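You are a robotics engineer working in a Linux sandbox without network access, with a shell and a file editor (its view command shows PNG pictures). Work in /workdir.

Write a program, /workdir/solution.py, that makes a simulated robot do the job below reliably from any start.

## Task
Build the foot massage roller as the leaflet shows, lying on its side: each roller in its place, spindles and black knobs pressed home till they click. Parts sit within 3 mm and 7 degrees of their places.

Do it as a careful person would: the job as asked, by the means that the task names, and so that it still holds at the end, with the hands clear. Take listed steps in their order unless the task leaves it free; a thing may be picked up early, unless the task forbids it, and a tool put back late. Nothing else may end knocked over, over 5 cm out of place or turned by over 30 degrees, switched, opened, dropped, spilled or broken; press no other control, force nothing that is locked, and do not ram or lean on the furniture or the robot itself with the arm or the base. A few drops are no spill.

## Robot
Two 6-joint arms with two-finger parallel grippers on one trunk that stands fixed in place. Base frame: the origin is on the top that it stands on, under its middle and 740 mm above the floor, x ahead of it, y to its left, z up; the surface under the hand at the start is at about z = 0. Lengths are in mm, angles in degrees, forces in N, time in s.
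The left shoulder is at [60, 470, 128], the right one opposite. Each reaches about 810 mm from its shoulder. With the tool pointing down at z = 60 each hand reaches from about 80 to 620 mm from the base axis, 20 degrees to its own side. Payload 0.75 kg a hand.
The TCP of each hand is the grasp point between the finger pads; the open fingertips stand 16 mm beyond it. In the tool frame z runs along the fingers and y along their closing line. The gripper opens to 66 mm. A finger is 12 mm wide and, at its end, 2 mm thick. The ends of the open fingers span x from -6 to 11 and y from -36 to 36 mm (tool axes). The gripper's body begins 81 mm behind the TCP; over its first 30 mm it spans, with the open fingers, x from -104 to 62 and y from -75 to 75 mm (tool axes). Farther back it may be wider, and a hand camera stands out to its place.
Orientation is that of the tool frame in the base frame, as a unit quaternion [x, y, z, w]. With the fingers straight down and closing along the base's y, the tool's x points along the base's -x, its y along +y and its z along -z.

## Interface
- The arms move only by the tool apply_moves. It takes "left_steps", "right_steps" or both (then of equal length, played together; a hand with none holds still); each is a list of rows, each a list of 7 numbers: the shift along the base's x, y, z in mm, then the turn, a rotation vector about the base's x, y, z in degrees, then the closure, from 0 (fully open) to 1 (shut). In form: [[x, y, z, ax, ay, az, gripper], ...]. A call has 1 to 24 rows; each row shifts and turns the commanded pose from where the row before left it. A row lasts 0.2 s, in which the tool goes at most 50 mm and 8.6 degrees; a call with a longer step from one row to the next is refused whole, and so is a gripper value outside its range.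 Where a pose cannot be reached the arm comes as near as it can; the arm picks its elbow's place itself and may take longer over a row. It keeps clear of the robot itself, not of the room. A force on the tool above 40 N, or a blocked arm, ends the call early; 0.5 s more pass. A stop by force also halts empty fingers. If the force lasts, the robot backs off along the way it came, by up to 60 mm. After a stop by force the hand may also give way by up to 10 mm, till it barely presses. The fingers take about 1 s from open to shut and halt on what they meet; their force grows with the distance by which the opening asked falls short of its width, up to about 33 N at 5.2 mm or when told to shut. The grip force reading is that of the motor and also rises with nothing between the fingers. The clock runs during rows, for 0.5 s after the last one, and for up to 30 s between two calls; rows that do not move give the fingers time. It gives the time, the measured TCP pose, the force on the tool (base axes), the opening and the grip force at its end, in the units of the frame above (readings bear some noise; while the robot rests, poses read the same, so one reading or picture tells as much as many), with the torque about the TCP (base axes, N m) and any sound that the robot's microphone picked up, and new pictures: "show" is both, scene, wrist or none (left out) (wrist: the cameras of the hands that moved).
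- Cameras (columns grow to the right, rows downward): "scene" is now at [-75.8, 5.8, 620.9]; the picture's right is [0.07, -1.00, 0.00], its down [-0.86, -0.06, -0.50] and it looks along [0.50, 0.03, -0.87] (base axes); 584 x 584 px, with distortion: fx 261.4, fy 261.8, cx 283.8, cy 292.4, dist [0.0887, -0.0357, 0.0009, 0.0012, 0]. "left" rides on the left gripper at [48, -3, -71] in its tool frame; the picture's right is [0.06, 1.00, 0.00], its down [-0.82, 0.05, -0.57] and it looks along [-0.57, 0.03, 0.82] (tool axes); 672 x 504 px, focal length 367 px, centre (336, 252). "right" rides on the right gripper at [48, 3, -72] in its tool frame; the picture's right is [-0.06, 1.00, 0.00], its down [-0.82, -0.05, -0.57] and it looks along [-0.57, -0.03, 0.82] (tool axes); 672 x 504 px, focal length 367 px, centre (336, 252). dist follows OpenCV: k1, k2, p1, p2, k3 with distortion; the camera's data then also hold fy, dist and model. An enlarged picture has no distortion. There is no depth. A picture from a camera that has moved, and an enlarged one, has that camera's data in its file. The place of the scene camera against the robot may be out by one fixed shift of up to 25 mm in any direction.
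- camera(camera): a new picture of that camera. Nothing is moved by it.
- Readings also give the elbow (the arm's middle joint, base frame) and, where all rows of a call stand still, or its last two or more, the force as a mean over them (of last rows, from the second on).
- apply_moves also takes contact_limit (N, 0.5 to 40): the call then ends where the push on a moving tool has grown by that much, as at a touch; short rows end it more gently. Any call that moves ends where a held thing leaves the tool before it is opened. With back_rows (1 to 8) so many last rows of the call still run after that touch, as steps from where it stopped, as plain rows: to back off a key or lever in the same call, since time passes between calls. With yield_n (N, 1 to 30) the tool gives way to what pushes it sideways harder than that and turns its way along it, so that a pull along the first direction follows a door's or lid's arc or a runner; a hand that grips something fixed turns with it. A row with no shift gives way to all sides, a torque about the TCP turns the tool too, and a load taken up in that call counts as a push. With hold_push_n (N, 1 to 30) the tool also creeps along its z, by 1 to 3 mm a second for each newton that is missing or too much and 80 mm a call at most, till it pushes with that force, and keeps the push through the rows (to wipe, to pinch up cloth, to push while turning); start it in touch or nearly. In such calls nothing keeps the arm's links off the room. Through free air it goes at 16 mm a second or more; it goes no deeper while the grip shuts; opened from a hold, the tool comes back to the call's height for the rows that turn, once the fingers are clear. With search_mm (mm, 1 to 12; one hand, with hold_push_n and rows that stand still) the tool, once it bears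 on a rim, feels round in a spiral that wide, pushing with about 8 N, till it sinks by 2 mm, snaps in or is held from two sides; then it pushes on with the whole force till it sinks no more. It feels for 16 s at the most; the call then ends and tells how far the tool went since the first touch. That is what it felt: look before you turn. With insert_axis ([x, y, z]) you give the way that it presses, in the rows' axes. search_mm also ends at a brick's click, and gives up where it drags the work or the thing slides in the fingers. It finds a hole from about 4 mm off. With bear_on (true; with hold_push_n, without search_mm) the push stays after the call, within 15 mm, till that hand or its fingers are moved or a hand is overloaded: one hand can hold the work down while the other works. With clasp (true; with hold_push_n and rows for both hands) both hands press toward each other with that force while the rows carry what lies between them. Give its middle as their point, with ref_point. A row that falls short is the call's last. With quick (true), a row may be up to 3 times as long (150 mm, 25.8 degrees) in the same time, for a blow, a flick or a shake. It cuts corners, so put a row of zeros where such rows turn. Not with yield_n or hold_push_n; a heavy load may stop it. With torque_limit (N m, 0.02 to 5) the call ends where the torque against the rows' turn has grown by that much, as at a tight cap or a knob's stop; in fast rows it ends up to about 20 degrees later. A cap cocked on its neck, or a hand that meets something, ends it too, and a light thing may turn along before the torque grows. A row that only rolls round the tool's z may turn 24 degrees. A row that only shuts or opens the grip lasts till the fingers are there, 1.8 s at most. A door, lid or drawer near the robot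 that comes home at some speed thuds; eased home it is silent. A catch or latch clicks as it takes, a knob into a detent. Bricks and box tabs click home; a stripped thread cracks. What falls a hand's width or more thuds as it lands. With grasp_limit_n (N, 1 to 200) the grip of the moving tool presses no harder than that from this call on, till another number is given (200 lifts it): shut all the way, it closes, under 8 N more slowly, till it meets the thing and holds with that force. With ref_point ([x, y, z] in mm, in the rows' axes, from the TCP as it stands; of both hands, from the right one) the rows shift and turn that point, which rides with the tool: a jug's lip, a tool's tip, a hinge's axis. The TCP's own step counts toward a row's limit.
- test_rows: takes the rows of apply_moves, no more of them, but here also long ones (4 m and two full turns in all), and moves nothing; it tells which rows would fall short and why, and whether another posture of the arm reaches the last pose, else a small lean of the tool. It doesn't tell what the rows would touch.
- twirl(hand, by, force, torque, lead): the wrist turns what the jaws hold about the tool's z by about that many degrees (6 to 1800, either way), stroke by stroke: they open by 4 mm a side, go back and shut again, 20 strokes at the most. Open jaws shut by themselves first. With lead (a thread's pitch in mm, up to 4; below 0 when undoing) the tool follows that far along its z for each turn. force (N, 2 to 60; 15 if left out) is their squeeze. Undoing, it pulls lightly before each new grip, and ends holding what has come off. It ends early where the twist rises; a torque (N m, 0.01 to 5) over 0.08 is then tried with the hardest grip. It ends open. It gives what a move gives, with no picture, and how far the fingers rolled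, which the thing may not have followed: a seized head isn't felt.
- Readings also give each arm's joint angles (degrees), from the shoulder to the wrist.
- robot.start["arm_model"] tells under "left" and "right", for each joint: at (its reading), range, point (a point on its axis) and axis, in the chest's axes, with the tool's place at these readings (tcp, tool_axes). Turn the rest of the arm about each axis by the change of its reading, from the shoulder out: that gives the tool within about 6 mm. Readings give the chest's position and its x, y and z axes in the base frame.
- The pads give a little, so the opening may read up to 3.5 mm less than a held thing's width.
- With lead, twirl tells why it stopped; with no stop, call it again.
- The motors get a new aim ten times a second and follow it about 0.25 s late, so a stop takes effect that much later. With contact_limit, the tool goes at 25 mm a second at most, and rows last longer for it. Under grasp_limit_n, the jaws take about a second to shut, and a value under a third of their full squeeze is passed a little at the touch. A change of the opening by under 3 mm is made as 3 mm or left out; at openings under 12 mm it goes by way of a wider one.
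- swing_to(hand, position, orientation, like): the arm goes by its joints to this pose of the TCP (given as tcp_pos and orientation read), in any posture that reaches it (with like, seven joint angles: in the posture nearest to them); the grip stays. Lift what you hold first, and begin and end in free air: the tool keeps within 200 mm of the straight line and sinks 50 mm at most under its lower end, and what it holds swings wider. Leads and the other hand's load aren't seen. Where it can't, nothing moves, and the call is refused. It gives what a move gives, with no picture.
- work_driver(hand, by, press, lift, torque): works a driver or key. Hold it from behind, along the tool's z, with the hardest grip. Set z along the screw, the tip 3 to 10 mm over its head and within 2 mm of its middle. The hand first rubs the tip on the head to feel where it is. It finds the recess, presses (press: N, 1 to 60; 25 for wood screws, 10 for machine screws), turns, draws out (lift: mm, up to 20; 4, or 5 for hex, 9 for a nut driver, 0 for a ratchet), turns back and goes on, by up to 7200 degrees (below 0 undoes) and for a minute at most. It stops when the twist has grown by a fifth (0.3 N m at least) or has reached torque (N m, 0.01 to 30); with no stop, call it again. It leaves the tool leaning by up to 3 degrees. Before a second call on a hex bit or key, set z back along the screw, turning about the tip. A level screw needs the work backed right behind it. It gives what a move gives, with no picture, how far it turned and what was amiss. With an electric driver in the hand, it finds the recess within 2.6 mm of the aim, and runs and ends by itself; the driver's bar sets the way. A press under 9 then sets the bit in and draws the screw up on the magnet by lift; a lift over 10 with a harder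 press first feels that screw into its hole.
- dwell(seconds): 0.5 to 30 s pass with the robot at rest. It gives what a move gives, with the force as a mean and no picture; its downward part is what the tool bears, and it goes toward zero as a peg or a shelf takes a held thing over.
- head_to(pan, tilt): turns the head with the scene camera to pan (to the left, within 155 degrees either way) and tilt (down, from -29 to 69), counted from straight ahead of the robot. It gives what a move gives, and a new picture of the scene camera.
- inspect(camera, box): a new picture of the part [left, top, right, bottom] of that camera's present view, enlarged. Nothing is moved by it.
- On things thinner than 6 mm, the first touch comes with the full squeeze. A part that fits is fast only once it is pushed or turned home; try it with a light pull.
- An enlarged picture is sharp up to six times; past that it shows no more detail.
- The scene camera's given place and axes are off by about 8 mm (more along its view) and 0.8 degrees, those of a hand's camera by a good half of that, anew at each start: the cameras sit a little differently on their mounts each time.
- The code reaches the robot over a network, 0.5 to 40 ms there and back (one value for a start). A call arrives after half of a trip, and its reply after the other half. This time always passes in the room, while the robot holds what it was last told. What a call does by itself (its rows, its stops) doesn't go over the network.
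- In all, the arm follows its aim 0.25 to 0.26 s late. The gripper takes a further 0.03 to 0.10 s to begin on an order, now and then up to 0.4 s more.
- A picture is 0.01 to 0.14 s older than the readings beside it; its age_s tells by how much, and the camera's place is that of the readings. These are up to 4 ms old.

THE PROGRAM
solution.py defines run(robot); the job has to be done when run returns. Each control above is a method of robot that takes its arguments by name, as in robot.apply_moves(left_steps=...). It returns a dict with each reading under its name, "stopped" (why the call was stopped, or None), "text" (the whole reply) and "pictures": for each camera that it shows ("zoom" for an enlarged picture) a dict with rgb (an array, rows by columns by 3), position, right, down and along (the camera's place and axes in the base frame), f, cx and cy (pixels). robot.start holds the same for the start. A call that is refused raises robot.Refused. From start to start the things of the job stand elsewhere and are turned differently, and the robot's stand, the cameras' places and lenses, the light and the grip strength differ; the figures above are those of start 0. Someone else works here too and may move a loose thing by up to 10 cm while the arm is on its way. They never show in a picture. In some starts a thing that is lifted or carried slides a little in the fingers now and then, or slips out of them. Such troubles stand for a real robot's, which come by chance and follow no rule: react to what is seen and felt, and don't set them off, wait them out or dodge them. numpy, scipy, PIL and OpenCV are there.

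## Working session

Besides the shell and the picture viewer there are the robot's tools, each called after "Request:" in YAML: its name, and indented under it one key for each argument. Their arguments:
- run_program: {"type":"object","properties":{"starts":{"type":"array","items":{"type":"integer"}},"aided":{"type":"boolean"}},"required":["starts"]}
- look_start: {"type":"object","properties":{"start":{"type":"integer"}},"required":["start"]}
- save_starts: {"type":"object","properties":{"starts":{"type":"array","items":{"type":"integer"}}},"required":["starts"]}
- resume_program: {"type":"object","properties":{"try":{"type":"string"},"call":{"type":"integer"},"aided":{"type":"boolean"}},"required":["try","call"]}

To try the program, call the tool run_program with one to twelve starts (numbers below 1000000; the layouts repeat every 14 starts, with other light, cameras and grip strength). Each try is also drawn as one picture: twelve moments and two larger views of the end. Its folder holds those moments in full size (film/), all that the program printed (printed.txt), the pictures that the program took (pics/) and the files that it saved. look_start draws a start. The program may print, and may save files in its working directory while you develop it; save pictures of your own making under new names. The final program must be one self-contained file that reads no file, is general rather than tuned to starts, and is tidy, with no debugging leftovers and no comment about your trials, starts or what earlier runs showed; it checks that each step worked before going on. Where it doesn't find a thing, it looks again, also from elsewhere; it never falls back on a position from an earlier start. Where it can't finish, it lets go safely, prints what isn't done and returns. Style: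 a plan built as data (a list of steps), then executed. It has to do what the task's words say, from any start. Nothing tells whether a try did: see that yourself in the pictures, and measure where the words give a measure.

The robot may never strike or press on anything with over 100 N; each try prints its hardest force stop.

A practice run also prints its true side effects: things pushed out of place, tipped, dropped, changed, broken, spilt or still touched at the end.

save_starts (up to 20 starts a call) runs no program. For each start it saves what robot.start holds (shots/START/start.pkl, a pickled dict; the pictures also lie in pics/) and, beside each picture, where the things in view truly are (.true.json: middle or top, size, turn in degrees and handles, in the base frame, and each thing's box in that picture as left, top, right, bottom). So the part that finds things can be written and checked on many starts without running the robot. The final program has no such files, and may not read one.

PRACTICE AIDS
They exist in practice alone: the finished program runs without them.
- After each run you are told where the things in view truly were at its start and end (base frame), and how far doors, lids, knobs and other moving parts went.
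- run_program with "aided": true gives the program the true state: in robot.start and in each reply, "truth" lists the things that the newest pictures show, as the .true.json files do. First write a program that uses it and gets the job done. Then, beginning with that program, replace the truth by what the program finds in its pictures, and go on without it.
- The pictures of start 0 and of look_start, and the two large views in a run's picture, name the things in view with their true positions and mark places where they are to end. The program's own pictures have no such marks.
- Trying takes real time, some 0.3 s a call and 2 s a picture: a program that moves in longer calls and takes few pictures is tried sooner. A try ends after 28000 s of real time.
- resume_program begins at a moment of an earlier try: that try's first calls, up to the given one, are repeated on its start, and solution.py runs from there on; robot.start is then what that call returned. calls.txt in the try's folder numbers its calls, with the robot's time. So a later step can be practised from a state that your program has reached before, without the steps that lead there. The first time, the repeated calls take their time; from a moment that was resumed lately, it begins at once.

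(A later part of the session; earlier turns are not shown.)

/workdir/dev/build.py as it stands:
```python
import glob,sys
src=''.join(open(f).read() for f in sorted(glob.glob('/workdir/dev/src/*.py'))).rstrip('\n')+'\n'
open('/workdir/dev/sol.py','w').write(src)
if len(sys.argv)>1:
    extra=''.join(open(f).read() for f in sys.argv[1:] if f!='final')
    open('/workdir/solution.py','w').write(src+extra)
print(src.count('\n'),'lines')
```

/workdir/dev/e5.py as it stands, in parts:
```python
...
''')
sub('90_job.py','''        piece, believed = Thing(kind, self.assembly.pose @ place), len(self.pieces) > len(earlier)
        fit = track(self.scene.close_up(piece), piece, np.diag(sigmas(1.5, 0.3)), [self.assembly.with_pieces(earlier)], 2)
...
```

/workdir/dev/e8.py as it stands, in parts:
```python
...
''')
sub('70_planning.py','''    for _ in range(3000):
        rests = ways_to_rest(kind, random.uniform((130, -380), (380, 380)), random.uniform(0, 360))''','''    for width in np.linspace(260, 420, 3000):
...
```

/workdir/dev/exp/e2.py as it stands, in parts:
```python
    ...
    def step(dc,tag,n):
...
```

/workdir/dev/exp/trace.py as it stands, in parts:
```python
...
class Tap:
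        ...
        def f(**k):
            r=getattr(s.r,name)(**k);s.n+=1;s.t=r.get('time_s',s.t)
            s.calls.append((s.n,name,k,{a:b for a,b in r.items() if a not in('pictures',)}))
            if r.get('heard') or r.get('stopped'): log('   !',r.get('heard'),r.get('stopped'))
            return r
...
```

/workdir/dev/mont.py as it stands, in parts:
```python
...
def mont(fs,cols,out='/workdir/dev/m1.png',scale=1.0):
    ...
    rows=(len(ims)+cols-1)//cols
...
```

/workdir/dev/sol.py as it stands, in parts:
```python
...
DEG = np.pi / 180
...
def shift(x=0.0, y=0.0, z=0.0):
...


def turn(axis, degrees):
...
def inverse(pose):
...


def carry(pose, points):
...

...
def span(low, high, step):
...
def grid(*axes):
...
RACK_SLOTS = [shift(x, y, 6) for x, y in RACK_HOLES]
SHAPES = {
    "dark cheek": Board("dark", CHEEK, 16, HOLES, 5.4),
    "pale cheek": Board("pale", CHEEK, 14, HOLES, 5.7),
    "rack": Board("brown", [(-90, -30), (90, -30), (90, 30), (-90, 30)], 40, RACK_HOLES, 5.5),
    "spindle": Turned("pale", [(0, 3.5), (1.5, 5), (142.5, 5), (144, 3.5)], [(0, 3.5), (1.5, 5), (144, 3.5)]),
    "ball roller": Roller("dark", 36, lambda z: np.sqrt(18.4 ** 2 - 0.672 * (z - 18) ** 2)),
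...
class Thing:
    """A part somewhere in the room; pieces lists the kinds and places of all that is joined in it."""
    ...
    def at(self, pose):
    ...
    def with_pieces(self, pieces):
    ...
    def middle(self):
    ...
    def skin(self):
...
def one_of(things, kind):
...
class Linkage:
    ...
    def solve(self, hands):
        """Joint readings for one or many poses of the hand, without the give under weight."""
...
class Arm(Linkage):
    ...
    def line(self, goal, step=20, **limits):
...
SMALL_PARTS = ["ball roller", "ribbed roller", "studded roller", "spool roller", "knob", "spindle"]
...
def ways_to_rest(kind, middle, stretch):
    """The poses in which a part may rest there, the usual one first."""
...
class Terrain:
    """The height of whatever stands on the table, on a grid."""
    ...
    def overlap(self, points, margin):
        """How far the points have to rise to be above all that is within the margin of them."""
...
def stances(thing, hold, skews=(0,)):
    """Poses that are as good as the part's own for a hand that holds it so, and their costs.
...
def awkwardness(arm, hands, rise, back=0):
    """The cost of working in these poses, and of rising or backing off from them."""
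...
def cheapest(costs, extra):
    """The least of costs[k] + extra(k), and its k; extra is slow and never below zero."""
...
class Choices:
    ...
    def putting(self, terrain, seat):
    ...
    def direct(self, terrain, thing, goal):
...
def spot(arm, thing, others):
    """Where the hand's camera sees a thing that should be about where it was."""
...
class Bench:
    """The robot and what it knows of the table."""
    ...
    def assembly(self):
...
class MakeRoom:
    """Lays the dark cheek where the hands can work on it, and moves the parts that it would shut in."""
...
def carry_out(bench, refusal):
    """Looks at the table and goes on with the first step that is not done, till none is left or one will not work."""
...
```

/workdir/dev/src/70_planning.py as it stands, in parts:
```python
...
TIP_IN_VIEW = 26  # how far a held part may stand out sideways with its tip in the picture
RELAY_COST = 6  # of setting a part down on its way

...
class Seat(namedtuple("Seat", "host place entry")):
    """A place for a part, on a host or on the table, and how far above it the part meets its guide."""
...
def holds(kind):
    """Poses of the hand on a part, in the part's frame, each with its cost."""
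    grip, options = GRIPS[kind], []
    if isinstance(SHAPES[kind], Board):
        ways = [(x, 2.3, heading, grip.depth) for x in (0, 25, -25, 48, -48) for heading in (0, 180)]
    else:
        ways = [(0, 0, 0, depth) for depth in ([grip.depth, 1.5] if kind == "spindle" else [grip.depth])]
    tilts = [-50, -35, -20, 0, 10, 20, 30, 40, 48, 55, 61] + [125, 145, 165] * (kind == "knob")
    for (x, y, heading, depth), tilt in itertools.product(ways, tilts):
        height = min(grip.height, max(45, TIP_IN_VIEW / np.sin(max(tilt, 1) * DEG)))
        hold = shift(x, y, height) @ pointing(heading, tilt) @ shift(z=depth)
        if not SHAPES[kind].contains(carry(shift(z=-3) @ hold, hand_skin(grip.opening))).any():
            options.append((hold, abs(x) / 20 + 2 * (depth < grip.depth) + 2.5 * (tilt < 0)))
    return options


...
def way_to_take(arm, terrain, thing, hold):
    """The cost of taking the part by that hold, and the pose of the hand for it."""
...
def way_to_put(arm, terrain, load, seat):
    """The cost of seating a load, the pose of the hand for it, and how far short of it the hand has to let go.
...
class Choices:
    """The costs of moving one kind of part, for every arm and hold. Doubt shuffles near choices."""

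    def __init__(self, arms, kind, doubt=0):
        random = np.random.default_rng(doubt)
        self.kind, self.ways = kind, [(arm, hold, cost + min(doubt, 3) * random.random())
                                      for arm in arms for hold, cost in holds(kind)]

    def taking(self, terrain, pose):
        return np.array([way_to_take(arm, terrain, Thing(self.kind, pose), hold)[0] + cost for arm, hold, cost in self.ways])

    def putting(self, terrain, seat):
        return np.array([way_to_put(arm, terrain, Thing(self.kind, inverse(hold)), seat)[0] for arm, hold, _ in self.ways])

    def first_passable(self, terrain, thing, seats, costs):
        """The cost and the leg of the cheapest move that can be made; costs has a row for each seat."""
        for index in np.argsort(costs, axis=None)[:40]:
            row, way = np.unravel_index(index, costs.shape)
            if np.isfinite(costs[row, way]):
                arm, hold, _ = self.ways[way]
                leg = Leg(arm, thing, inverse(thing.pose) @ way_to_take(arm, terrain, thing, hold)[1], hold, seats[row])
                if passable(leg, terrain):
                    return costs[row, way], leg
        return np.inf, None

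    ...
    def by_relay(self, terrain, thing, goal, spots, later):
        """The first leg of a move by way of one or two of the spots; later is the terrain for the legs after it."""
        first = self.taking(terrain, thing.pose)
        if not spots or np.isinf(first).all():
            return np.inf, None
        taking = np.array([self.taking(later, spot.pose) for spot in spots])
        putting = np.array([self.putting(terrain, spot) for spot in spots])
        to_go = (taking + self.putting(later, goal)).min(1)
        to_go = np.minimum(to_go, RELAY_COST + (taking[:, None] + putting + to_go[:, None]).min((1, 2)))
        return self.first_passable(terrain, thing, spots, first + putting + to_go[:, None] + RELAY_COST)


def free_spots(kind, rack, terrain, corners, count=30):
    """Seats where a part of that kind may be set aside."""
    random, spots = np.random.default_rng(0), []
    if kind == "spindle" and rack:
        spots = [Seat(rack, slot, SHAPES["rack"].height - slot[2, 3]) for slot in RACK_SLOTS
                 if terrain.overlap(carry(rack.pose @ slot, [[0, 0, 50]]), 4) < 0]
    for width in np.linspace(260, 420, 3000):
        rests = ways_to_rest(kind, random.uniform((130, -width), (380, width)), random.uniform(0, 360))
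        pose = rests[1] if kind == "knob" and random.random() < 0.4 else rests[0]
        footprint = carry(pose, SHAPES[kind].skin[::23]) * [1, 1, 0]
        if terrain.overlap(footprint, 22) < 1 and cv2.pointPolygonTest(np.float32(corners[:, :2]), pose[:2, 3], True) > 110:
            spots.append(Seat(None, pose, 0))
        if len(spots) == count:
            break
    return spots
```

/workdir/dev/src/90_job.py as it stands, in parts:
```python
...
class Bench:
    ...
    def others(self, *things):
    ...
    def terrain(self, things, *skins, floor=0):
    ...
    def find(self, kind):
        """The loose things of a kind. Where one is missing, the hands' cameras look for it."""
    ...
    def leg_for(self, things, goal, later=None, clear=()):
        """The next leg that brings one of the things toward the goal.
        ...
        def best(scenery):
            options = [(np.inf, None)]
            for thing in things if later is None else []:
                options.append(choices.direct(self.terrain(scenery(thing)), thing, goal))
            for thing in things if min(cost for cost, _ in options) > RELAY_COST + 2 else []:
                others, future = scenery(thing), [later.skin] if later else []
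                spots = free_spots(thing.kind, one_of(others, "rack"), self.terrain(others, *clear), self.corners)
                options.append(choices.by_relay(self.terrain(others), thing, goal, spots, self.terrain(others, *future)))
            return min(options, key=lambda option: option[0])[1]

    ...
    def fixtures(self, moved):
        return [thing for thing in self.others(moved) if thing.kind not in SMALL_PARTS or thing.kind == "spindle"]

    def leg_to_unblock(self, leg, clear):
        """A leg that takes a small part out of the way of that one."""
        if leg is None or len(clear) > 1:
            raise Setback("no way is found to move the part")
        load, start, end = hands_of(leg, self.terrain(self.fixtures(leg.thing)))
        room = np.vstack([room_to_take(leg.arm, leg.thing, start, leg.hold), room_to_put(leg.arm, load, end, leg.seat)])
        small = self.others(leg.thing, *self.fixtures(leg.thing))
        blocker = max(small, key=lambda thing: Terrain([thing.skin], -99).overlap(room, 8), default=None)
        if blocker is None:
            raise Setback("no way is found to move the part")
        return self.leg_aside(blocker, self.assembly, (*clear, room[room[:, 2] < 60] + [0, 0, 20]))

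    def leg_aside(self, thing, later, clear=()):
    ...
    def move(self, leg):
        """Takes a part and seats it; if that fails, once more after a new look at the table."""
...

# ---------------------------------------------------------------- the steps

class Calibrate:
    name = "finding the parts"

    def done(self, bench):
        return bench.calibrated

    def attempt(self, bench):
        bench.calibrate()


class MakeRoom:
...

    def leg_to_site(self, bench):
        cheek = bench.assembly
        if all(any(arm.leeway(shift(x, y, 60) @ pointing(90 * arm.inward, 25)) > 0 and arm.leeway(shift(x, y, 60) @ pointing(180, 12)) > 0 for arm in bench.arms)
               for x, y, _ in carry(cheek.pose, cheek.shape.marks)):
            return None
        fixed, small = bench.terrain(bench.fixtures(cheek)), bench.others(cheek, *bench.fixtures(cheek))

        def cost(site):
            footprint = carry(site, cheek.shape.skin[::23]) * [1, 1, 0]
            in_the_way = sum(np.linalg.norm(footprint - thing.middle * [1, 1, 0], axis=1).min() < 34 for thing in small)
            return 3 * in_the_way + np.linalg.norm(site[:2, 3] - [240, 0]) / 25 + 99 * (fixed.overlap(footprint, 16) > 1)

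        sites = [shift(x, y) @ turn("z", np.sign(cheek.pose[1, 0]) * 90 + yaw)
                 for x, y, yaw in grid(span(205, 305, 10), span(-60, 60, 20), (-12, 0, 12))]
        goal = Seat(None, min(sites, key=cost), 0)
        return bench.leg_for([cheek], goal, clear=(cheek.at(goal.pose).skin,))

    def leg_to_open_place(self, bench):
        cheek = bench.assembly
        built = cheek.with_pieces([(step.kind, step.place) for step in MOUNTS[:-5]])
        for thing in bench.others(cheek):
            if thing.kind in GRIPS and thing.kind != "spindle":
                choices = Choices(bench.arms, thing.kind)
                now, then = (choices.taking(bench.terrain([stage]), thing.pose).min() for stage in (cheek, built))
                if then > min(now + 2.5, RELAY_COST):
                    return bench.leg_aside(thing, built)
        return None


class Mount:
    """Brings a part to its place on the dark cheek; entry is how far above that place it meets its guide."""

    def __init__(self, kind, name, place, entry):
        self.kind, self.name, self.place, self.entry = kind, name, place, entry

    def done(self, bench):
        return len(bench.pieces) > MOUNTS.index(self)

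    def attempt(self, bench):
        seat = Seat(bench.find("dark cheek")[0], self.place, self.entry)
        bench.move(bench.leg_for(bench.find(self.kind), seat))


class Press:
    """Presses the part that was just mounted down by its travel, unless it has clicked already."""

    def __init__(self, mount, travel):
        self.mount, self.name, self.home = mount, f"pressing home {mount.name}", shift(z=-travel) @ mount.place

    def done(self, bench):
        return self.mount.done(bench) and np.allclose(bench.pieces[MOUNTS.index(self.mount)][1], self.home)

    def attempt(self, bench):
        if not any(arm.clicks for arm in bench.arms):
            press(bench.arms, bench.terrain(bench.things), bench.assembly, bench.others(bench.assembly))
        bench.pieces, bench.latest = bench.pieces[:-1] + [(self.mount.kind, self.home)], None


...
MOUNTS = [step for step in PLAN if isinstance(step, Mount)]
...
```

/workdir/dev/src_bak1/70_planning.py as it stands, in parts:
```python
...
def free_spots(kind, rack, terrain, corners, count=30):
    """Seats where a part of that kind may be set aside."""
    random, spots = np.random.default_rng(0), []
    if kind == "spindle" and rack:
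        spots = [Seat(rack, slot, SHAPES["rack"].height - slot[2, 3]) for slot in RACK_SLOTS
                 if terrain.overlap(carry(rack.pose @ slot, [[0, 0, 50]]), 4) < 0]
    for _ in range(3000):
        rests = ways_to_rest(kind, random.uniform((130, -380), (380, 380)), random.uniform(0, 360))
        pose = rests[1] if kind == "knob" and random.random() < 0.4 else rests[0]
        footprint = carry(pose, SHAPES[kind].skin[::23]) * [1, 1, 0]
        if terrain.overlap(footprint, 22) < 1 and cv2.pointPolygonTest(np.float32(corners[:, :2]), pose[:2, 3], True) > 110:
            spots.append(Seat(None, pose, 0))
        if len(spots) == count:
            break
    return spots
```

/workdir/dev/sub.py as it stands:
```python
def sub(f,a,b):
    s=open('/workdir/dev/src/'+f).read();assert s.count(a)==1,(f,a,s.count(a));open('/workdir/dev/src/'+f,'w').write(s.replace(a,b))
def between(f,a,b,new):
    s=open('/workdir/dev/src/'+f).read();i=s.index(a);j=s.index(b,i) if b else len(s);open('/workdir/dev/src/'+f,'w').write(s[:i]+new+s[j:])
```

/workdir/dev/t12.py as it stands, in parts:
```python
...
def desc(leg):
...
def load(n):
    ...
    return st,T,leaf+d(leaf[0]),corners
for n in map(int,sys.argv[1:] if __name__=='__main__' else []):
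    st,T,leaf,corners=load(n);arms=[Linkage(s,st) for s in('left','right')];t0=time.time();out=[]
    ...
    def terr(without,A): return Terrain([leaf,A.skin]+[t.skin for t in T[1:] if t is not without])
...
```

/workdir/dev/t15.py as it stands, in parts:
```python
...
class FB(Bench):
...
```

```bash
cd /workdir/dev; pkill -f t15.py; cat > e9.py <<'E'
from sub import *
sub('70_planning.py','''    for width in np.linspace(260, 420, 3000):
        rests = ways_to_rest(kind, random.uniform((130, -width), (380, width)), random.uniform(0, 360))''','''    for _ in range(3000):
        rests = ways_to_rest(kind, random.uniform((130, -380), (380, 380)), random.uniform(0, 360))''')
between('90_job.py','    def leg_to_open_place','class Mount:','''    def leg_to_open_place(self, bench):
        cheek = bench.assembly
        for thing in bench.others(cheek):
            if thing.kind in ("rack", "spindle"):
                continue
            last = max(index for index, step in enumerate(MOUNTS) if step.kind == thing.kind)
            built = cheek.with_pieces([(step.kind, step.place) for step in MOUNTS[:last]])
            choices = Choices(bench.arms, thing.kind)

            def cost(stage, pose):
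                return choices.taking(bench.terrain([stage]), pose).min()

            if cost(built, thing.pose) > min(cost(cheek, thing.pose) + 2.5, RELAY_COST):
                leg = bench.leg_aside(thing, built)
                if leg.thing is not thing or cost(built, leg.seat.pose) < cost(built, thing.pose) - 1:
                    return leg
        return None


''')
E
python3 e9.py; python3 build.py; (timeout 400 python3 t15.py 8 10 > o1.txt 2>&1 &) ; timeout 400 python3 t15.py 13 > o2.txt 2>&1; sleep 10; cat o1.txt o2.txt | cut -c1-700; cat plot.py | head -30
```

```text
2020 lines
13 36s (143,-2,88) 20 [dark:l30s5/9 143,-2>305,60] spin:r30/3 stud:r40/3 pale:r40/3 knob:l40/3 knob:l40/4 knob:l48/4
import numpy as np, cv2
COL=[(0,0,220),(0,150,0),(220,0,0),(0,150,200),(200,0,200),(150,150,0),(0,0,0)]
def panel(series,title='',W=420,H=260):
    im=np.full((H,W,3),255,np.uint8)
    X=np.concatenate([np.asarray(s[0],float) for s in series]);Y=np.concatenate([np.asarray(s[1],float) for s in series])
    x0,x1,y0,y1=np.nanmin(X),np.nanmax(X)+1e-9,np.nanmin(Y),np.nanmax(Y)+1e-9
    f=lambda x,y:(int(45+(x-x0)/(x1-x0)*(W-55)),int(H-20-(y-y0)/(y1-y0)*(H-40)))
    for t in np.linspace(0,1,5):
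        y=y0+t*(y1-y0);cv2.line(im,f(x0,y),f(x1,y),(225,)*3);cv2.putText(im,f'{y:.3g}',(0,f(x0,y)[1]+3),0,0.38,(0,0,0))
        x=x0+t*(x1-x0);cv2.line(im,f(x,y0),f(x,y1),(225,)*3);cv2.putText(im,f'{x:.3g}',(f(x,y0)[0]-15,H-5),0,0.38,(0,0,0))
    for i,s in enumerate(series):
        P=[f(x,y) for x,y in zip(s[0],s[1]) if np.isfinite(x+y)]
        for p in P: cv2.circle(im,p,2,COL[i%7],-1)
        if len(s)>2:
            for a,b in zip(P,P[1:]): cv2.line(im,a,b,COL[i%7],1,cv2.LINE_AA)
    cv2.putText(im,title,(50,12),0,0.45,(0,0,0));return im
def grid(ps,cols,out='/workdir/dev/m1.png'):
    ps=list(ps)
    while len(ps)%cols: ps.append(ps[0]*0)
    cv2.imwrite(out,np.vstack([np.hstack(ps[i:i+cols]) for i in range(0,len(ps),cols)]))
```

```bash
cd /workdir/dev; cat > t25.py <<'E'
from t12 import *
def top(T,leaf,title,W=420):
    im=np.full((400,760,3),255,np.uint8);f=lambda P:np.c_[380-P[:,1]*.75,340-P[:,0]*.75].astype(int)
    C=dict(dark=(30,60,110),pale=(120,190,220),brown=(60,120,170),red=(40,40,200),green=(40,160,40),black=(0,0,0))
    for p in f(leaf[::200]): cv2.circle(im,tuple(map(int,p)),1,(200,200,200),-1)
    for t in T:
        for sh,pose in t.solids:
            for p in f(carry(pose,sh.skin[::5])): cv2.circle(im,tuple(map(int,p)),1,C[sh.colour],-1)
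    cv2.circle(im,(380,340),38,(99,99,99),1)
    for x in(100,200,300): cv2.line(im,(370,int(340-x*.75)),(390,int(340-x*.75)),(255,0,0))
    cv2.putText(im,title,(5,20),0,0.7,(0,0,0));return im
if __name__=='__main__':
    ims=[]
    for n in map(int,sys.argv[1:]):
        st,T,leaf,c=load(n);ims.append(top(T,leaf,str(n)))
    mont(ims,2,'m1.png')
E
python3 t25.py 4 8 10 13; cat o1.txt | cut -c1-600
```

```text
8 48s (272,9,-86) 20 [pale:r40s15/7 124,44>368,-282] [knob:l10/0 202,-49>150,116] spoo:r30/3 pale:r10/0
```

View /workdir/dev/m1.png

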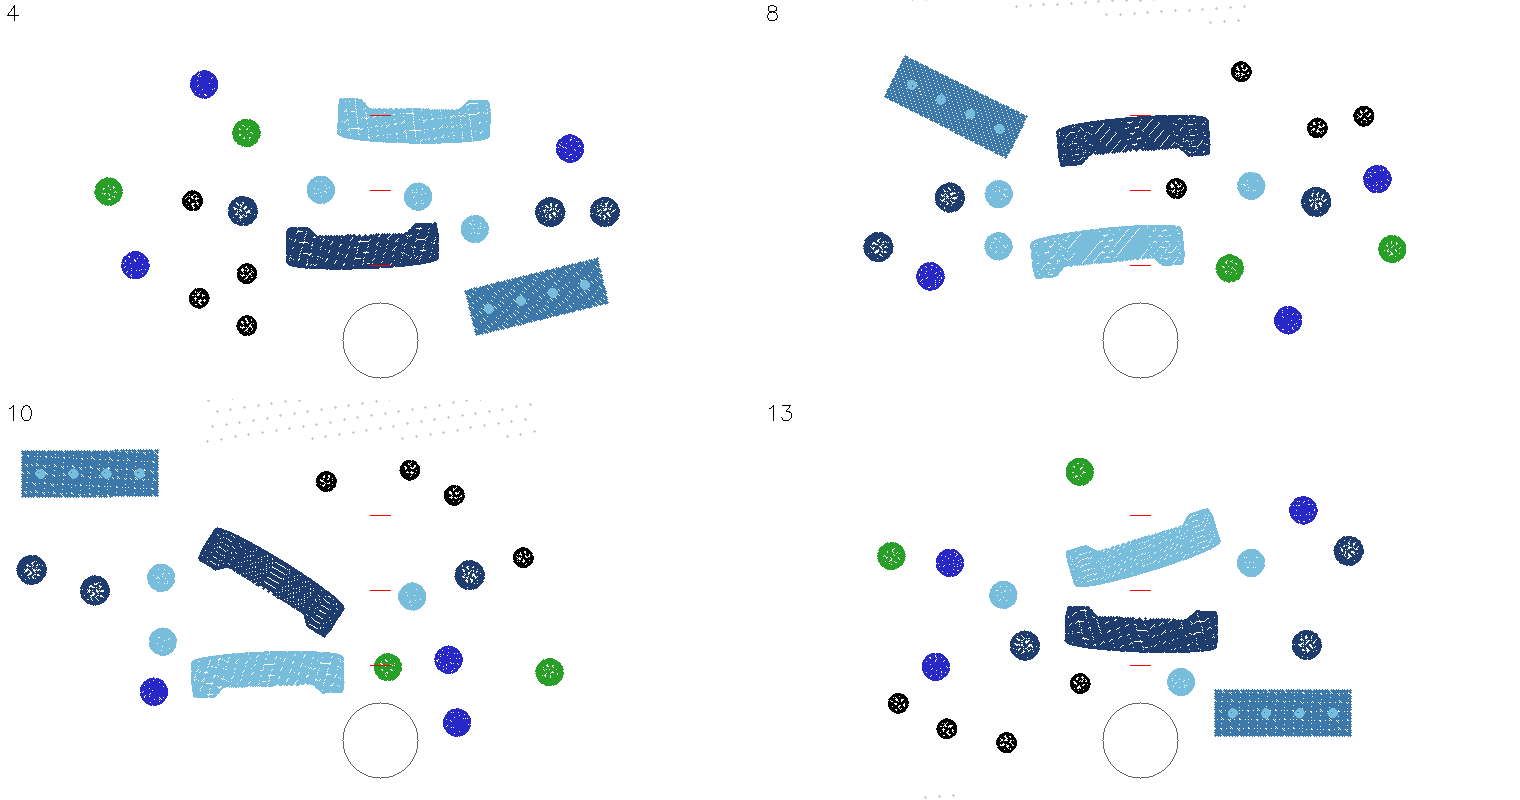

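```bash
cd /workdir/dev; cat o1.txt | cut -c1-600; pkill -f t15.py; cat > t26.py <<'E'
from t15 import *
import t15
n=int(sys.argv[1]);B=t15.B=FB(n)
_m=FB.move
def mv(s,leg):
    _m(s,leg);print(leg.thing.kind,s.out[-1:] ,f"{time.time()-t0:.0f}",flush=True)
FB.move=mv;t0=time.time()
carry_out(B,KeyError)
E
timeout 100 python3 t26.py 10 2>&1 | head -20
```

```text
8 48s (272,9,-86) 20 [pale:r40s15/7 124,44>368,-282] [knob:l10/0 202,-49>150,116] spoo:r30/3 pale:r10/0
ribbed roller ['[ribb:l0/0 216,292>309,111]'] 34
studded roller ['[stud:l20/2 64,301>245,6]'] 70
```

```bash
cd /workdir/dev; cat > e10.py <<'E'
from sub import *
between('70_planning.py','def free_spots',None,'''def free_spots(kind, rack, terrain, corners, seed=0):
    """Seats where a part of that kind may be set aside, some in each strip of the table."""
    random, spots = np.random.default_rng(seed), []

    def somewhere(y):
        rests = ways_to_rest(kind, random.uniform((130, y - 95), (380, y + 95)), random.uniform(0, 360))
        return rests[1] if kind == "knob" and random.random() < 0.4 else rests[0]

    def free(pose):
        inside = cv2.pointPolygonTest(np.float32(corners[:, :2]), pose[:2, 3], True) > 110
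        return inside and terrain.overlap(carry(pose, SHAPES[kind].skin[::23]) * [1, 1, 0], 22) < 1

    if kind == "spindle" and rack:
        spots = [Seat(rack, slot, SHAPES["rack"].height - slot[2, 3]) for slot in RACK_SLOTS
                 if terrain.overlap(carry(rack.pose @ slot, [[0, 0, 50]]), 4) < 0]
    for y in (-285, -95, 95, 285):
        poses = filter(free, (somewhere(y) for _ in range(2000)))
        spots += [Seat(None, pose, 0) for pose in itertools.islice(poses, 9)]
    return spots
''')
sub('90_job.py','self.terrain(others, *clear), self.corners)','self.terrain(others, *clear), self.corners,\n                                   self.doubt)')
E
python3 e10.py; python3 build.py; (timeout 200 python3 t15.py 4 13 > o1.txt 2>&1 &) ;timeout 200 python3 t26.py 10 2>&1 | head -8; cat o1.txt
```

```text
2025 lines
pale cheek ['[pale:l30s20/8 92,150>278,72]'] 16
spindle ['[pale:l30s20/8 92,150>278,72]'] 39
spindle ['[pale:l30s20/8 92,150>278,72]'] 40
spindle ['[pale:l30s20/8 92,150>278,72]'] 41
spindle ['[pale:l30s20/8 92,150>278,72]'] 41
ball roller ['[pale:l30s20/8 92,150>278,72]'] 42
ribbed roller ['[pale:l30s20/8 92,150>278,72]'] 43
spool roller ['spoo:r55/5'] 44
```

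```bash
cd /workdir/dev; timeout 300 python3 t15.py 10 2>&1 | cut -c1-700; cat o1.txt
```

```text
10 53s (216,141,-122) 20 [pale:l30s20/8 92,150>278,72] spoo:r55/5 spoo:r40/4 pale:l20s5/6
4 92s (120,23,92) 20 [ribb:l10/0 191,-51>280,100] [dark:l30s20/10 120,23>215,-60] [pale:r0/1 288,-45>282,-344] [ribb:r10/0 148,-126>294,-75] pale:r0/0
```

```bash
cd /workdir/dev; (timeout 250 python3 t26.py 4 > o1.txt 2>&1 &) ; timeout 250 python3 t26.py 13 2>&1 | awk '!s[$0]++' | cut -c1-150 | head -30; head -8 o1.txt
```

```text
dark cheek ['[dark:l30s5/9 143,-2>305,60]'] 19
spindle ['spin:r30/3'] 24
spindle ['spin:r30/3'] 25
spindle ['spin:r30/3'] 26
ball roller ['spin:r30/3'] 27
ribbed roller ['spin:r30/3'] 28
spool roller ['spin:r30/3'] 29
studded roller ['spin:r30/3'] 30
ribbed roller ['spin:r30/3'] 31
studded roller ['spin:r30/3'] 31
spool roller ['spin:r30/3'] 32
ball roller ['spin:r30/3'] 32
ribbed roller ['spin:r30/3'] 33
studded roller ['stud:r40/3'] 33
pale cheek ['pale:r40/3'] 34
knob ['pale:r40/3'] 36
knob ['knob:l40/3'] 37
knob ['knob:l40/4'] 37
knob ['knob:l48/4'] 38
13 40s (143,-2,88) 20 [dark:l30s5/9 143,-2>305,60] spin:r30/3 stud:r40/3 pale:r40/3 knob:l40/3 knob:l40/4 knob:l48/4
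```

```bash
cd /workdir/dev; cat > t27.py <<'E'
from t15 import *
import t15
MakeRoom.leg_to_site=lambda s,b:None
for n in map(int,sys.argv[1:]):
    t0=time.time();B=t15.B=FB(n);A=B.assembly;carry_out(B,KeyError);print(n,f"{time.time()-t0:.0f}s",len(B.pieces),' '.join(B.out),flush=True)
E
(timeout 250 python3 t27.py 4 > o1.txt 2>&1 &) ; timeout 250 python3 t27.py 13 2>&1 | uniq | cut -c1-600; sleep 20; uniq o1.txt | cut -c1-600
```

```text
13 71s 20 [ribb:r40/2 77,-55>245,146] [knob:l30/2 75,80>285,184] ribb:r30/6v57 spoo:l20/3 [pale:r10/0 249,-6>278,-29] pale:l30/2 knob:l40/3 knob:l40/4 knob:l48/4
pale cheek ['[pale:r0/1 288,-45>282,-344]'] 74
ribbed roller ['[ribb:r10/0 148,-126>294,-75]'] 88
spindle ['[ribb:r10/0 148,-126>294,-75]'] 95
spindle ['[ribb:r10/0 148,-126>294,-75]'] 98
spindle ['[ribb:r10/0 148,-126>294,-75]'] 99
ball roller ['[ribb:r10/0 148,-126>294,-75]'] 101
ribbed roller ['[ribb:r10/0 148,-126>294,-75]'] 102
spool roller ['[ribb:r10/0 148,-126>294,-75]'] 104
studded roller ['[ribb:r10/0 148,-126>294,-75]'] 105
ribbed roller ['[ribb:r10/0 148,-126>294,-75]'] 106
studded roller ['[ribb:r10/0 148,-126>294,-75]'] 107
spool roller ['[ribb:r10/0 148,-126>294,-75]'] 108
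ball roller ['[ribb:r10/0 148,-126>294,-75]'] 109
ribbed roller ['[ribb:r10/0 148,-126>294,-75]'] 110
studded roller ['[ribb:r10/0 148,-126>294,-75]'] 110
pale cheek ['pale:r0/0'] 111
knob ['pale:r0/0'] 113
knob ['pale:r0/0'] 115
knob ['pale:r0/0'] 116
knob ['pale:r0/0'] 117
```

```bash
cd /workdir/dev; sleep 30; grep -a "^4 " o1.txt | cut -c1-600; grep -a "no way\|^4" o1.txt | uniq -c | head -5; cat > t28.py <<'E'
from t15 import *
B=FB(0);cheek=B.assembly;A=B.arms
def effort(pose):
    out=[]
    for i,st in enumerate(MOUNTS):
        if st.kind in('spindle','knob','pale cheek'):
            host=cheek.at(pose).with_pieces([(s.kind,s.place) for s in MOUNTS[:i]])
            C=Choices(A,st.kind);out.append((C.putting(Terrain([host.skin]),Seat(host,st.place,st.entry))+[w[2] for w in C.ways]).min())
    return np.array(out)
for x in(120,145,170,200,230,260,300,340):
    for y in (0,100): print(x,y,effort(shift(x,y)@turn('z',90)).round(1))
E
python3 t28.py
```

```text
120 0 [0.4 0.7 0.5 0.4 inf 1.1 1.2 1.2 1.1]
120 100 [0.2 1.2 0.9 0.6 4.3 1.2 1.2 1.  1. ]
145 0 [0.2 0.4 0.3 0.2 4.7 1.  1.1 1.1 1. ]
145 100 [0.  0.6 0.5 0.4 1.  1.  1.  1.  0.8]
170 0 [0.  0.2 0.2 0.  1.1 0.8 1.  1.  0.8]
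170 100 [0.  0.  0.4 0.2 0.2 1.  0.9 0.8 0.8]
200 0 [0.  0.1 0.  0.  0.2 0.8 0.8 0.8 0.8]
200 100 [0.  0.  0.  0.1 0.  0.8 0.8 0.8 0.8]
230 0 [0.  0.  0.  0.  0.1 0.8 0.8 0.8 0.8]
230 100 [0.  0.  0.  0.  0.  0.8 0.8 0.8 0.8]
260 0 [0.  0.  0.  0.  0.1 0.8 0.8 0.8 0.8]
260 100 [0.  0.  0.  0.  0.  0.8 0.8 0.8 0.8]
300 0 [0.  0.  0.  0.  0.2 0.8 0.9 0.9 0.8]
300 100 [0.  0.  0.  0.  0.  0.9 0.8 0.8 0.8]
340 0 [0.  0.1 0.1 0.  0.2 0.8 1.  1.  0.8]
340 100 [0.  0.  0.  0.1 0.  1.  0.8 0.8 0.8]
```

```bash
cd /workdir/dev; pkill -f t27.py; cat > e11.py <<'E'
from sub import *
between('70_planning.py','    def __init__(self, arms, kind, doubt=0):','    def first_passable','''    def __init__(self, arms, kind, doubt=0):
        self.kind, self.ways = kind, [(arm, hold) for arm in arms for hold, _ in holds(kind)]
        self.own_costs = np.tile([cost for _, cost in holds(kind)], len(arms))
        self.own_costs = self.own_costs + min(doubt, 3) * np.random.default_rng(doubt).random(len(self.ways))

    def taking(self, terrain, pose):
        return self.own_costs + [way_to_take(arm, terrain, Thing(self.kind, pose), hold)[0] for arm, hold in self.ways]

    def putting(self, terrain, seat):
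        return np.array([way_to_put(arm, terrain, Thing(self.kind, inverse(hold)), seat)[0] for arm, hold in self.ways])

''')
sub('70_planning.py','arm, hold, _ = self.ways[way]','arm, hold = self.ways[way]')
between('90_job.py','    def leg_to_site','class Press:','''    def leg_to_site(self, bench):
        cheek, lid = bench.assembly, last_mount("pale cheek")
        built, choices = lid.stage(cheek), Choices(bench.arms, lid.kind)
        if min(choices.own_costs + choices.putting(bench.terrain([built]), lid.seat(built))) < 3:
            return None
        fixed = bench.fixtures(cheek)
        obstacles = [(3, bench.terrain([thing])) for thing in bench.others(cheek, *fixed)] + [(99, bench.terrain(fixed))]

        def cost(site):
            footprint = carry(site, cheek.shape.skin[::23]) * [1, 1, 0]
            in_the_way = sum(price for price, terrain in obstacles if terrain.overlap(footprint, 16) > 1)
            return in_the_way + np.linalg.norm(site[:2, 3] - BEST_SITE) / 20

        sites = [shift(*BEST_SITE + [x, y]) @ turn("z", np.sign(cheek.pose[1, 0]) * 90 + yaw)
                 for x, y, yaw in grid(span(-40, 70, 10), span(-60, 60, 20), (-12, 0, 12))]
        goal = Seat(None, min(sites, key=cost), 0)
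        return bench.leg_for([cheek], goal, clear=(cheek.at(goal.pose).skin,))

    def leg_to_open_place(self, bench):
        cheek = bench.assembly
        for thing in bench.others(cheek, *bench.fixtures(cheek)):
            built, choices = last_mount(thing.kind).stage(cheek), Choices(bench.arms, thing.kind)

            def cost(stage, pose):
                return choices.taking(bench.terrain([stage]), pose).min()

            if cost(built, thing.pose) > min(cost(cheek, thing.pose) + 2.5, RELAY_COST):
                leg = bench.leg_aside(thing, built)
                if leg.thing is not thing or cost(built, leg.seat.pose) < cost(built, thing.pose) - 1:
                    return leg
        return None


class Mount:
    """Brings a part to its place on the dark cheek; entry is how far above that place it meets its guide."""

    def __init__(self, kind, name, place, entry):
        self.kind, self.name, self.place, self.entry = kind, name, place, entry

    def stage(self, cheek):
        """The assembly as it stands before this step."""
        return cheek.with_pieces([(step.kind, step.place) for step in MOUNTS[:MOUNTS.index(self)]])

    def seat(self, assembly):
        return Seat(assembly, self.place, self.entry)

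    def done(self, bench):
        return len(bench.pieces) > MOUNTS.index(self)

    def attempt(self, bench):
        seat = self.seat(bench.find("dark cheek")[0])
        bench.move(bench.leg_for(bench.find(self.kind), seat))


def last_mount(kind):
    return [step for step in MOUNTS if step.kind == kind][-1]


''')
sub('90_job.py','''        return [thing for thing in self.others(moved) if thing.kind not in SMALL_PARTS or thing.kind == "spindle"]''','''        """The other things that are not to be moved aside."""
        return [thing for thing in self.others(moved) if thing.kind in ("dark cheek", "rack", "spindle")]''')
sub('90_job.py','''takes a small part out''','''takes a loose part out''')
sub('90_job.py','''        small = self.others(leg.thing, *self.fixtures(leg.thing))
        blocker = max(small,''','''        loose = self.others(leg.thing, *self.fixtures(leg.thing))
        blocker = max(loose,''')
sub('90_job.py','''class Calibrate:''','''BEST_SITE = np.array([235, 0])  # for the dark cheek, well within reach of both hands


class Calibrate:''')
sub('90_job.py','''# ---------------------------------------------------------------- the steps

''','''# ---------------------------------------------------------------- the steps

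''')
E
python3 e11.py; python3 build.py; (timeout 280 python3 t15.py 4 > o1.txt 2>&1 &) ; timeout 280 python3 t15.py 13 11 2>&1 | uniq | cut -c1-600; sleep 1; uniq o1.txt | cut -c1-600
```

```text
2037 lines
the ribbed roller of layer 3 on spindle 2: no way is found to move the part
13 36s (143,-2,88) 13 [pale:r10/1 249,-6>218,-348] [dark:l30s10/7 143,-2>235,0]
11 59s (189,-20,-102) 20 [spoo:r48/3 17,-94>341,1] [pale:l55s15/12 93,-24>366,378] ribb:l10/2v45 spoo:r48/4 stud:r48/3 pale:l20/1
```

```bash
cd /workdir/dev; cat o1.txt | cut -c1-500; cat > t29.py <<'E'
from t15 import *
B=FB(13);ch=B.assembly.at(shift(235,0)@turn('z',90));th=min([t for t in B.things if t.kind=='ribbed roller'],key=lambda t:t.middle[0]);print(th.middle)
C=Choices(B.arms,th.kind);rack=one_of(B.things,'rack');built=last_mount(th.kind).stage(ch)
for T in([ch],[built],[built,rack],[built]+B.others(B.assembly,th)):
    c=C.taking(B.terrain(T),th.pose);print(c.round(1))
E
python3 t29.py
```

```text
[ 77.23 -54.91  18.  ]
[inf 3.7 inf inf inf inf inf 1.3 1.4 1.8 3.  inf 3.  inf inf inf inf 4.6 1.1 1.6 1.9 2.5]
[inf inf inf inf inf inf inf inf inf inf inf inf 4.3 inf inf inf inf 4.6 2.  3.1 3.5 4. ]
[inf inf inf inf inf inf inf inf inf inf inf inf inf inf inf inf inf 4.6 inf inf inf inf]
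[inf inf inf inf inf inf inf inf inf inf inf inf inf inf inf inf inf 4.6 inf inf inf inf]
```

```bash
cd /workdir/dev; cat > e12.py <<'E'
from sub import *
between('90_job.py','    def leg_to_open_place','class Mount:','''    def leg_to_open_place(self, bench):
        cheek, racks = bench.assembly, [thing for thing in bench.things if thing.kind == "rack"]
        for thing in bench.others(cheek, *bench.fixtures(cheek)):
            step, choices = last_mount(thing.kind), Choices(bench.arms, thing.kind)
            built = step.stage(cheek)

            def cost(stage, pose):
                return choices.direct(bench.terrain([stage] + racks), thing.at(pose), step.seat(stage))[0]

            if cost(built, thing.pose) > min(cost(cheek, thing.pose) + 2.5, RELAY_COST + 2):
                leg = bench.leg_aside(thing, built)
                if leg.thing is not thing or cost(built, leg.seat.pose) < cost(built, thing.pose) - 1:
                    return leg
        return None


''')
E
python3 e12.py; python3 build.py; (timeout 560 python3 t15.py 4 0 1 2 3 5 6 > o1.txt 2>&1 &) ; timeout 560 python3 t15.py 13 11 10 7 8 9 12 2>&1 | uniq | cut -c1-600; sleep 1; uniq o1.txt | cut -c1-600
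```

```text
2038 lines
13 81s (143,-2,88) 20 [pale:r10/1 249,-6>218,-348] [dark:l30s10/7 143,-2>235,0] [ribb:r40/2 77,-55>130,92] pale:r10/1 knob:l40/3 knob:l40/3 knob:l40/4 knob:l48/4
11 86s (189,-20,-102) 20 [spoo:r48/3 17,-94>341,1] [pale:l55s15/12 93,-24>366,378] ribb:l10/2v45 spoo:r48/4 stud:r48/3 pale:l20/1
10 23s (216,141,-122) 20 spoo:r55/5 spoo:r40/4 pale:l30s20/8
7 40s (212,0,-81) 20 [pale:l40s20/9 104,18>367,-37] spoo:r40/6v52 spoo:r40/3 pale:r10/1
8 39s (272,9,-86) 20 [knob:l10/0 202,-49>375,109] spoo:r30/3 pale:r30s15/6
9 47s (231,16,-85) 20 [pale:r40s20/11 106,-20>363,-358] ribb:l10/2v45 spoo:r20/3 stud:r20/3 ball:l48/4 pale:r10/0
12 46s (237,-40,-105) 20 [pale:r30s5/5 120,-10>244,-359] spoo:r48/4 spoo:r48/3 pale:r0/1
```

```bash
cd /workdir/dev; cat o1.txt | cut -c1-400; pkill -f t15.py; timeout 240 python3 t26.py 4 2>&1 | cut -c1-150 | head -8
```

```text
laying out the parts: no way is found to move the part
laying out the parts: no way is found to move the part
ribbed roller ['[ribb:r0/0 191,-51>219,-152]'] 157
```

```bash
cd /workdir/dev; cat > e13.py <<'E'
from sub import *
between('90_job.py','    def leg_to_site','    def leg_to_open_place','''    def leg_to_site(self, bench):
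        cheek, lid = bench.assembly, last_mount("pale cheek")
        built, choices = lid.stage(cheek), Choices(bench.arms, lid.kind)
        if min(choices.own_costs + choices.putting(bench.terrain([built]), lid.seat(built))) < 3:
            return None
        choices, fixed = Choices(bench.arms, cheek.kind, bench.doubt), bench.terrain(bench.fixtures(cheek))
        loose = [bench.terrain([thing]) for thing in bench.others(cheek, *bench.fixtures(cheek))]
        taking = choices.taking(fixed, cheek.pose)
        sites = [Seat(None, shift(*BEST_SITE + [x, y]) @ turn("z", np.sign(cheek.pose[1, 0]) * 90 + yaw), 0)
                 for x, y, yaw in grid(span(-30, 60, 15), span(-60, 60, 30), (-15, 0, 15))]

        def cost(site):
            footprint = carry(site.pose, cheek.shape.skin[::23]) * [1, 1, 0]
            in_the_way = sum(terrain.overlap(footprint, 16) > 1 for terrain in loose)
            return 2 * in_the_way + np.linalg.norm(site.pose[:2, 3] - BEST_SITE) / 20 + taking.min()

        _, best = cheapest(list(map(cost, sites)), lambda k: min(taking + choices.putting(fixed, sites[k])) - taking.min())
        return bench.leg_for([cheek], sites[best], clear=(cheek.at(sites[best].pose).skin,))

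''')
E
python3 e13.py; python3 build.py; (timeout 300 python3 t15.py 13 0 1 > o1.txt 2>&1 &) ; timeout 280 python3 t26.py 4 2>&1 | cut -c1-150 | head -8; cut -c1-400 o1.txt
```

```text
2039 lines
laying out the parts: no way is found to move the part
laying out the parts: no way is found to move the part
ribbed roller ['[ribb:r0/0 191,-51>210,-135]'] 181
13 56s (143,-2,88) 20 [pale:r10/1 249,-6>218,-348] [dark:l30s10/7 143,-2>235,0] [ribb:r40/2 77,-55>151,85] pale:r10/1 knob:l40/3 knob:l40/3 knob:l40/4 knob:l48/4
0 25s (245,7,-96) 20 stud:r55/4 pale:l30s20/8
1 53s (237,-6,-96) 20 [pale:l48s15/11 101,16>360,32] stud:r48/3 pale:l10/0
```

```bash
cd /workdir/dev; cat > t29.py <<'E'
from t15 import *
B=FB(4);ch=B.assembly
C=Choices(B.arms,ch.kind)
for T in([],B.fixtures(ch),B.others(ch)):
    c=C.taking(B.terrain(T),ch.pose);print([(C.ways[i][0].side[0],round(np.arctan2(-C.ways[i][1][2,0],-C.ways[i][1][2,2])/DEG),C.ways[i][1][0,3].round(),c[i].round(1)) for i in np.argsort(c)[:12] if np.isfinite(c[i])])
_l=Bench.leg_for
def lf(s,things,goal,later=None,clear=()):
    print('leg_for',things[0].kind,things[0].middle,goal.pose[:3,3],np.arctan2(goal.pose[1,0],goal.pose[0,0])/DEG,later is not None,len(clear),f"{time.time()-t0:.0f}",flush=True);return _l(s,things,goal,later,clear)
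Bench.leg_for=lf;t0=time.time()
try: MakeRoom().leg_to_site(B)
except Setback as e: print(e,time.time()-t0)
E
python3 t29.py | sed 's/np.float64//g'
```

```text
[('r', 40, (3.0), (7.1)), ('r', 48, (3.0), (7.5)), ('l', 40, (-3.0), (7.6)), ('l', 48, (-3.0), (8.1)), ('l', 30, (23.0), (8.2)), ('r', 40, (-22.0), (8.2)), ('r', 40, (28.0), (8.5)), ('r', 48, (-22.0), (8.6)), ('r', 30, (-46.0), (8.8)), ('l', 40, (22.0), (8.8)), ('r', 55, (-22.0), (8.8)), ('r', 48, (28.0), (8.9))]
[('r', 40, (3.0), (7.1)), ('r', 48, (3.0), (7.5)), ('l', 40, (-3.0), (7.6)), ('l', 48, (-3.0), (8.1)), ('l', 30, (23.0), (8.2)), ('r', 40, (-22.0), (8.2)), ('r', 40, (28.0), (8.5)), ('r', 48, (-22.0), (8.6)), ('r', 30, (-46.0), (8.8)), ('l', 40, (22.0), (8.8)), ('r', 55, (-22.0), (8.8)), ('r', 48, (28.0), (8.9))]
[('l', 40, (-3.0), (8.4)), ('l', 30, (23.0), (9.0)), ('l', 30, (46.0), (9.8)), ('l', 48, (-28.0), (10.5)), ('r', 48, (3.0), (11.1)), ('r', 30, (-46.0), (11.8)), ('l', 40, (45.0), (12.8)), ('l', 55, (22.0), (13.4)), ('l', 55, (45.0), (13.7)), ('l', 48, (-51.0), (14.0)), ('l', -35, (46.0), (15.0))]
leg_for dark cheek [120.35  23.3    8.  ] [265.   0.   0.] 75.0 False 1 8
leg_for pale cheek [287.86 -45.32   7.  ] [120.35  23.3  170.  ] 91.99964382359994 True 2 36
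no way is found to move the part 64.94395208358765
```

```bash
cd /workdir/dev; cat > e14.py <<'E'
from sub import *
sub('90_job.py','''        return self.leg_aside(blocker, self.assembly, (*clear,''','''        later = leg.thing.at(leg.seat.pose) if leg.thing is self.assembly else self.assembly
        return self.leg_aside(blocker, later, (*clear,''')
E
python3 e14.py; python3 build.py; (timeout 300 python3 t15.py 2 3 5 6 > o1.txt 2>&1 &) ; timeout 280 python3 t15.py 4 2>&1 | cut -c1-500 | head -8; cut -c1-400 o1.txt
```

```text
2040 lines
4 100s (120,23,92) 20 [pale:r0/0 288,-45>291,-172] [dark:l30s20/9 120,23>265,0] [ribb:r0/0 191,-51>284,-307] pale:r10/1
2 40s (201,14,-83) 20 [pale:r40s20/9 110,42>344,-374] ball:l40/3 pale:r10/0
3 37s (238,11,-101) 20 [pale:r40s20/9 111,-9>334,-363] spoo:r48/4 pale:r10/1
```

```bash
cd /workdir/dev; cat > t30.py <<'E'
from t15 import *
import t15
kind,stage,N=sys.argv[1],int(sys.argv[2]),int(sys.argv[3]);rnd=np.random.default_rng(int(sys.argv[4]) if len(sys.argv)>4 else 0)
for trial in range(N):
    B=t15.B=FB(rnd.choice([0,1,3,5,6,7,8,9,12]));B.room_made=True
    for st in MOUNTS[:stage]:
        B.things=B.others(one_of(B.things,st.kind))
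    B.pieces=[(s.kind,s.place) for s in MOUNTS[:stage]]
    step=MOUNTS[stage];assert step.kind==kind,step.kind
    B.things=[t for t in B.things if t.kind!=kind];terr=B.terrain(B.things)
    while 1:
        rests=ways_to_rest(kind,rnd.uniform((100,-300),(380,300)),rnd.uniform(0,360));pose=rests[rnd.integers(1,len(rests))] if len(rests)>1 else rests[0]
        if terr.overlap(carry(pose,SHAPES[kind].skin[::5])*[1,1,0],2)<1:break
    th=Thing(kind,pose);B.things.append(th);t0=time.time();gap=min(np.linalg.norm(t.skin[::9,None,:2]-th.skin[None,::19,:2],axis=2).min() for t in B.others(th));o=[]
    try:
        for k in range(4):
            leg=B.leg_for([t for t in B.things if t.kind==kind],step.seat(B.assembly));B.out=[];B.move(leg);o+=B.out or [desc(leg)]
            if step.done(B):break
    except Setback as e:o.append('FAIL')
    print(th.middle[:2].round(),f"up{pose[2,2]:.0f} dir{np.arctan2(pose[1,2],pose[0,2])/DEG:.0f} gap{gap:.0f} {time.time()-t0:.0f}s",*o,flush=True)
E
(timeout 400 python3 t30.py knob 17 10 > o1.txt 2>&1 &); timeout 400 python3 t30.py spindle 2 12; cat o1.txt
```

```text
[ 176. -275.] up0 dir6 gap15 6s spin:r55/8
[304.  26.] up0 dir-23 gap12 1s FAIL
[ 304. -195.] up0 dir-49 gap8 10s [knob:r0/1 331,-187>310,-377] spin:r55/4
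[ 252. -120.] up0 dir152 gap8 20s [ribb:r0/0 250,-161>353,-337] [spin:r61/6 252,-120>318,169] l0
[135. 102.] up0 dir-127 gap18 12s [ball:l0/0 194,214>356,370] spin:l55/3
[236. 234.] up0 dir-24 gap6 8s [ribb:l0/0 249,188>263,155] spin:l61/5
[333. 172.] up0 dir86 gap4 0s spin:l55/5
[ 345. -265.] up0 dir121 gap42 5s [spin:r61/5 345,-265>292,181] l0
[299. 259.] up0 dir41 gap18 1s FAIL
[104. 218.] up0 dir-7 gap8 24s [ball:l20/1 110,186>330,-15] [ribb:l0/0 209,206>375,112] [stud:l0/0 132,274>378,237] l55
[142. 284.] up0 dir-40 gap12 0s l61
[111. 139.] up0 dir-139 gap7 8s [ribb:l20/1 99,167>370,-14] spin:l55/3
[ 176. -275.] up0 dir-114 gap182 1s FAIL
[356.  64.] up0 dir-157 gap73 24s FAIL
[ 340. -280.] up0 dir-127 gap193 1s knob:r48/7
[342.  25.] up0 dir-72 gap63 0s r48
[ 108. -225.] up0 dir61 gap152 1s FAIL
[272. -70.] up0 dir-61 gap13 1s FAIL
[292. 6 35s (271,44,-93) 20 spoo:r48/5 pale:l10/2
p0 dir-51 gap53 1s FAIL
[236. 234.] up0 dir156 gap52 0s knob:l61/7
[210. 234.] up0 dir-158 gap49 1s FAIL
```

```bash
cd /workdir/dev; pkill -f t15.py; cat > e15.py <<'E'
from sub import *
sub('70_planning.py','''40, 48, 55, 61] + [125, 145, 165] * (kind == "knob")''','''40, 48, 55, 61]
    tilts += [75, 90] * isinstance(SHAPES[kind], Turned) + [105, 125, 145, 165] * (kind == "knob")''')
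sub('70_planning.py','''        return rests[1] if kind == "knob" and random.random() < 0.4 else rests[0]''','''        return rests[1] if kind in SMALL_PARTS and kind != "spindle" and random.random() < 0.3 else rests[0]''')
sub('70_planning.py','''[self.putting(terrain, spot) for spot in spots]''','''[self.putting(terrain, spot) + LYING_COST * (spot.pose[2, 2] < 0.9) for spot in spots]''')
sub('70_planning.py','''RELAY_COST = 6  # of setting a part down on its way''','''RELAY_COST, LYING_COST = 6, 4  # of setting a part down on its way, and of leaving it on its side there''')
E
python3 e15.py; python3 build.py; (timeout 400 python3 t30.py knob 17 8 > o3.txt 2>&1 &); timeout 400 python3 t30.py "ball roller" 12 8 ; sleep 20; cat o3.txt
```

```text
2041 lines
[ 176. -275.] up0 dir96 gap126 0s ball:r55/3
[356.  64.] up0 dir23 gap69 0s ball:l-50/4
[ 340. -280.] up0 dir53 gap66 0s ball:r55/3
[342.  25.] up0 dir168 gap58 6s [ball:l90/0 342,25>123,233] l61
[ 108. -225.] up0 dir-29 gap16 0s r48
[272. -70.] up0 dir119 gap9 0s FAIL
[292.  90.] up0 dir8 gap21 0s l-50
[138. 133.] up0 dir-111 gap43 0s ball:l48/4
[ 176. -275.] up0 dir-114 gap182 0s FAIL
[356.  64.] up0 dir-157 gap73 17s [knob:l125/6 356,64>214,234] [knob:l90/1 210,226>357,21] knob:r-50/4
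[ 340. -280.] up0 dir-127 gap193 0s knob:r48/7
[342.  25.] up0 dir-72 gap63 0s r48
[ 108. -225.] up0 dir61 gap152 0s FAIL
[272. -70.] up0 dir-61 gap13 1s FAIL
[292.  90.] up0 dir158 gap29 0s FAIL
[138. 133.] up0 dir-51 gap53 1s FAIL
```

```bash
cd /workdir/dev; cat > t29.py <<'E'
from t15 import *
B=FB(0);C=Choices(B.arms,'knob');terr=Terrain([B.leaflet])
pose=ways_to_rest('knob',np.array([176,-275]),-114)[1];print(pose.round(2))
print(C.taking(terr,pose).round(1))
arm,hold=C.ways[len(C.ways)//2+12];print(hold.round(2))
P,c=stances(Thing('knob',pose),hold);H=P@hold;print(H.round(2),arm.solve(H)/DEG,awkwardness(arm,H,65,70))
E
python3 t29.py
```

```text
[[  -0.      0.91   -0.41  179.86]
 [  -0.     -0.41   -0.91 -266.33]
 [  -1.      0.      0.     12.  ]
 [   0.      0.      0.      1.  ]]
[inf inf inf inf inf inf inf inf inf inf inf inf inf inf inf inf inf inf inf inf inf inf inf inf inf inf inf inf inf inf inf inf inf inf]
[[ 0.  0.  1.  4.]
 [ 0.  1.  0.  0.]
 [-1.  0.  0.  9.]
 [ 0.  0.  0.  1.]]
[[[   0.41   -0.91    0.    176.2 ]
  [   0.91    0.41   -0.   -274.55]
  [   0.      0.      1.     16.  ]
  [   0.      0.      0.      1.  ]]

 [[   0.41    0.91   -0.    176.2 ]
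  [   0.91   -0.41   -0.   -274.55]
  [  -0.      0.     -1.      8.  ]
  [   0.      0.      0.      1.  ]]] [[ 59.17  85.94 109.38  -0.   164.68   6.83]
 [ 59.17  -9.43 143.75  -0.    45.68 173.17]] [inf inf]
```

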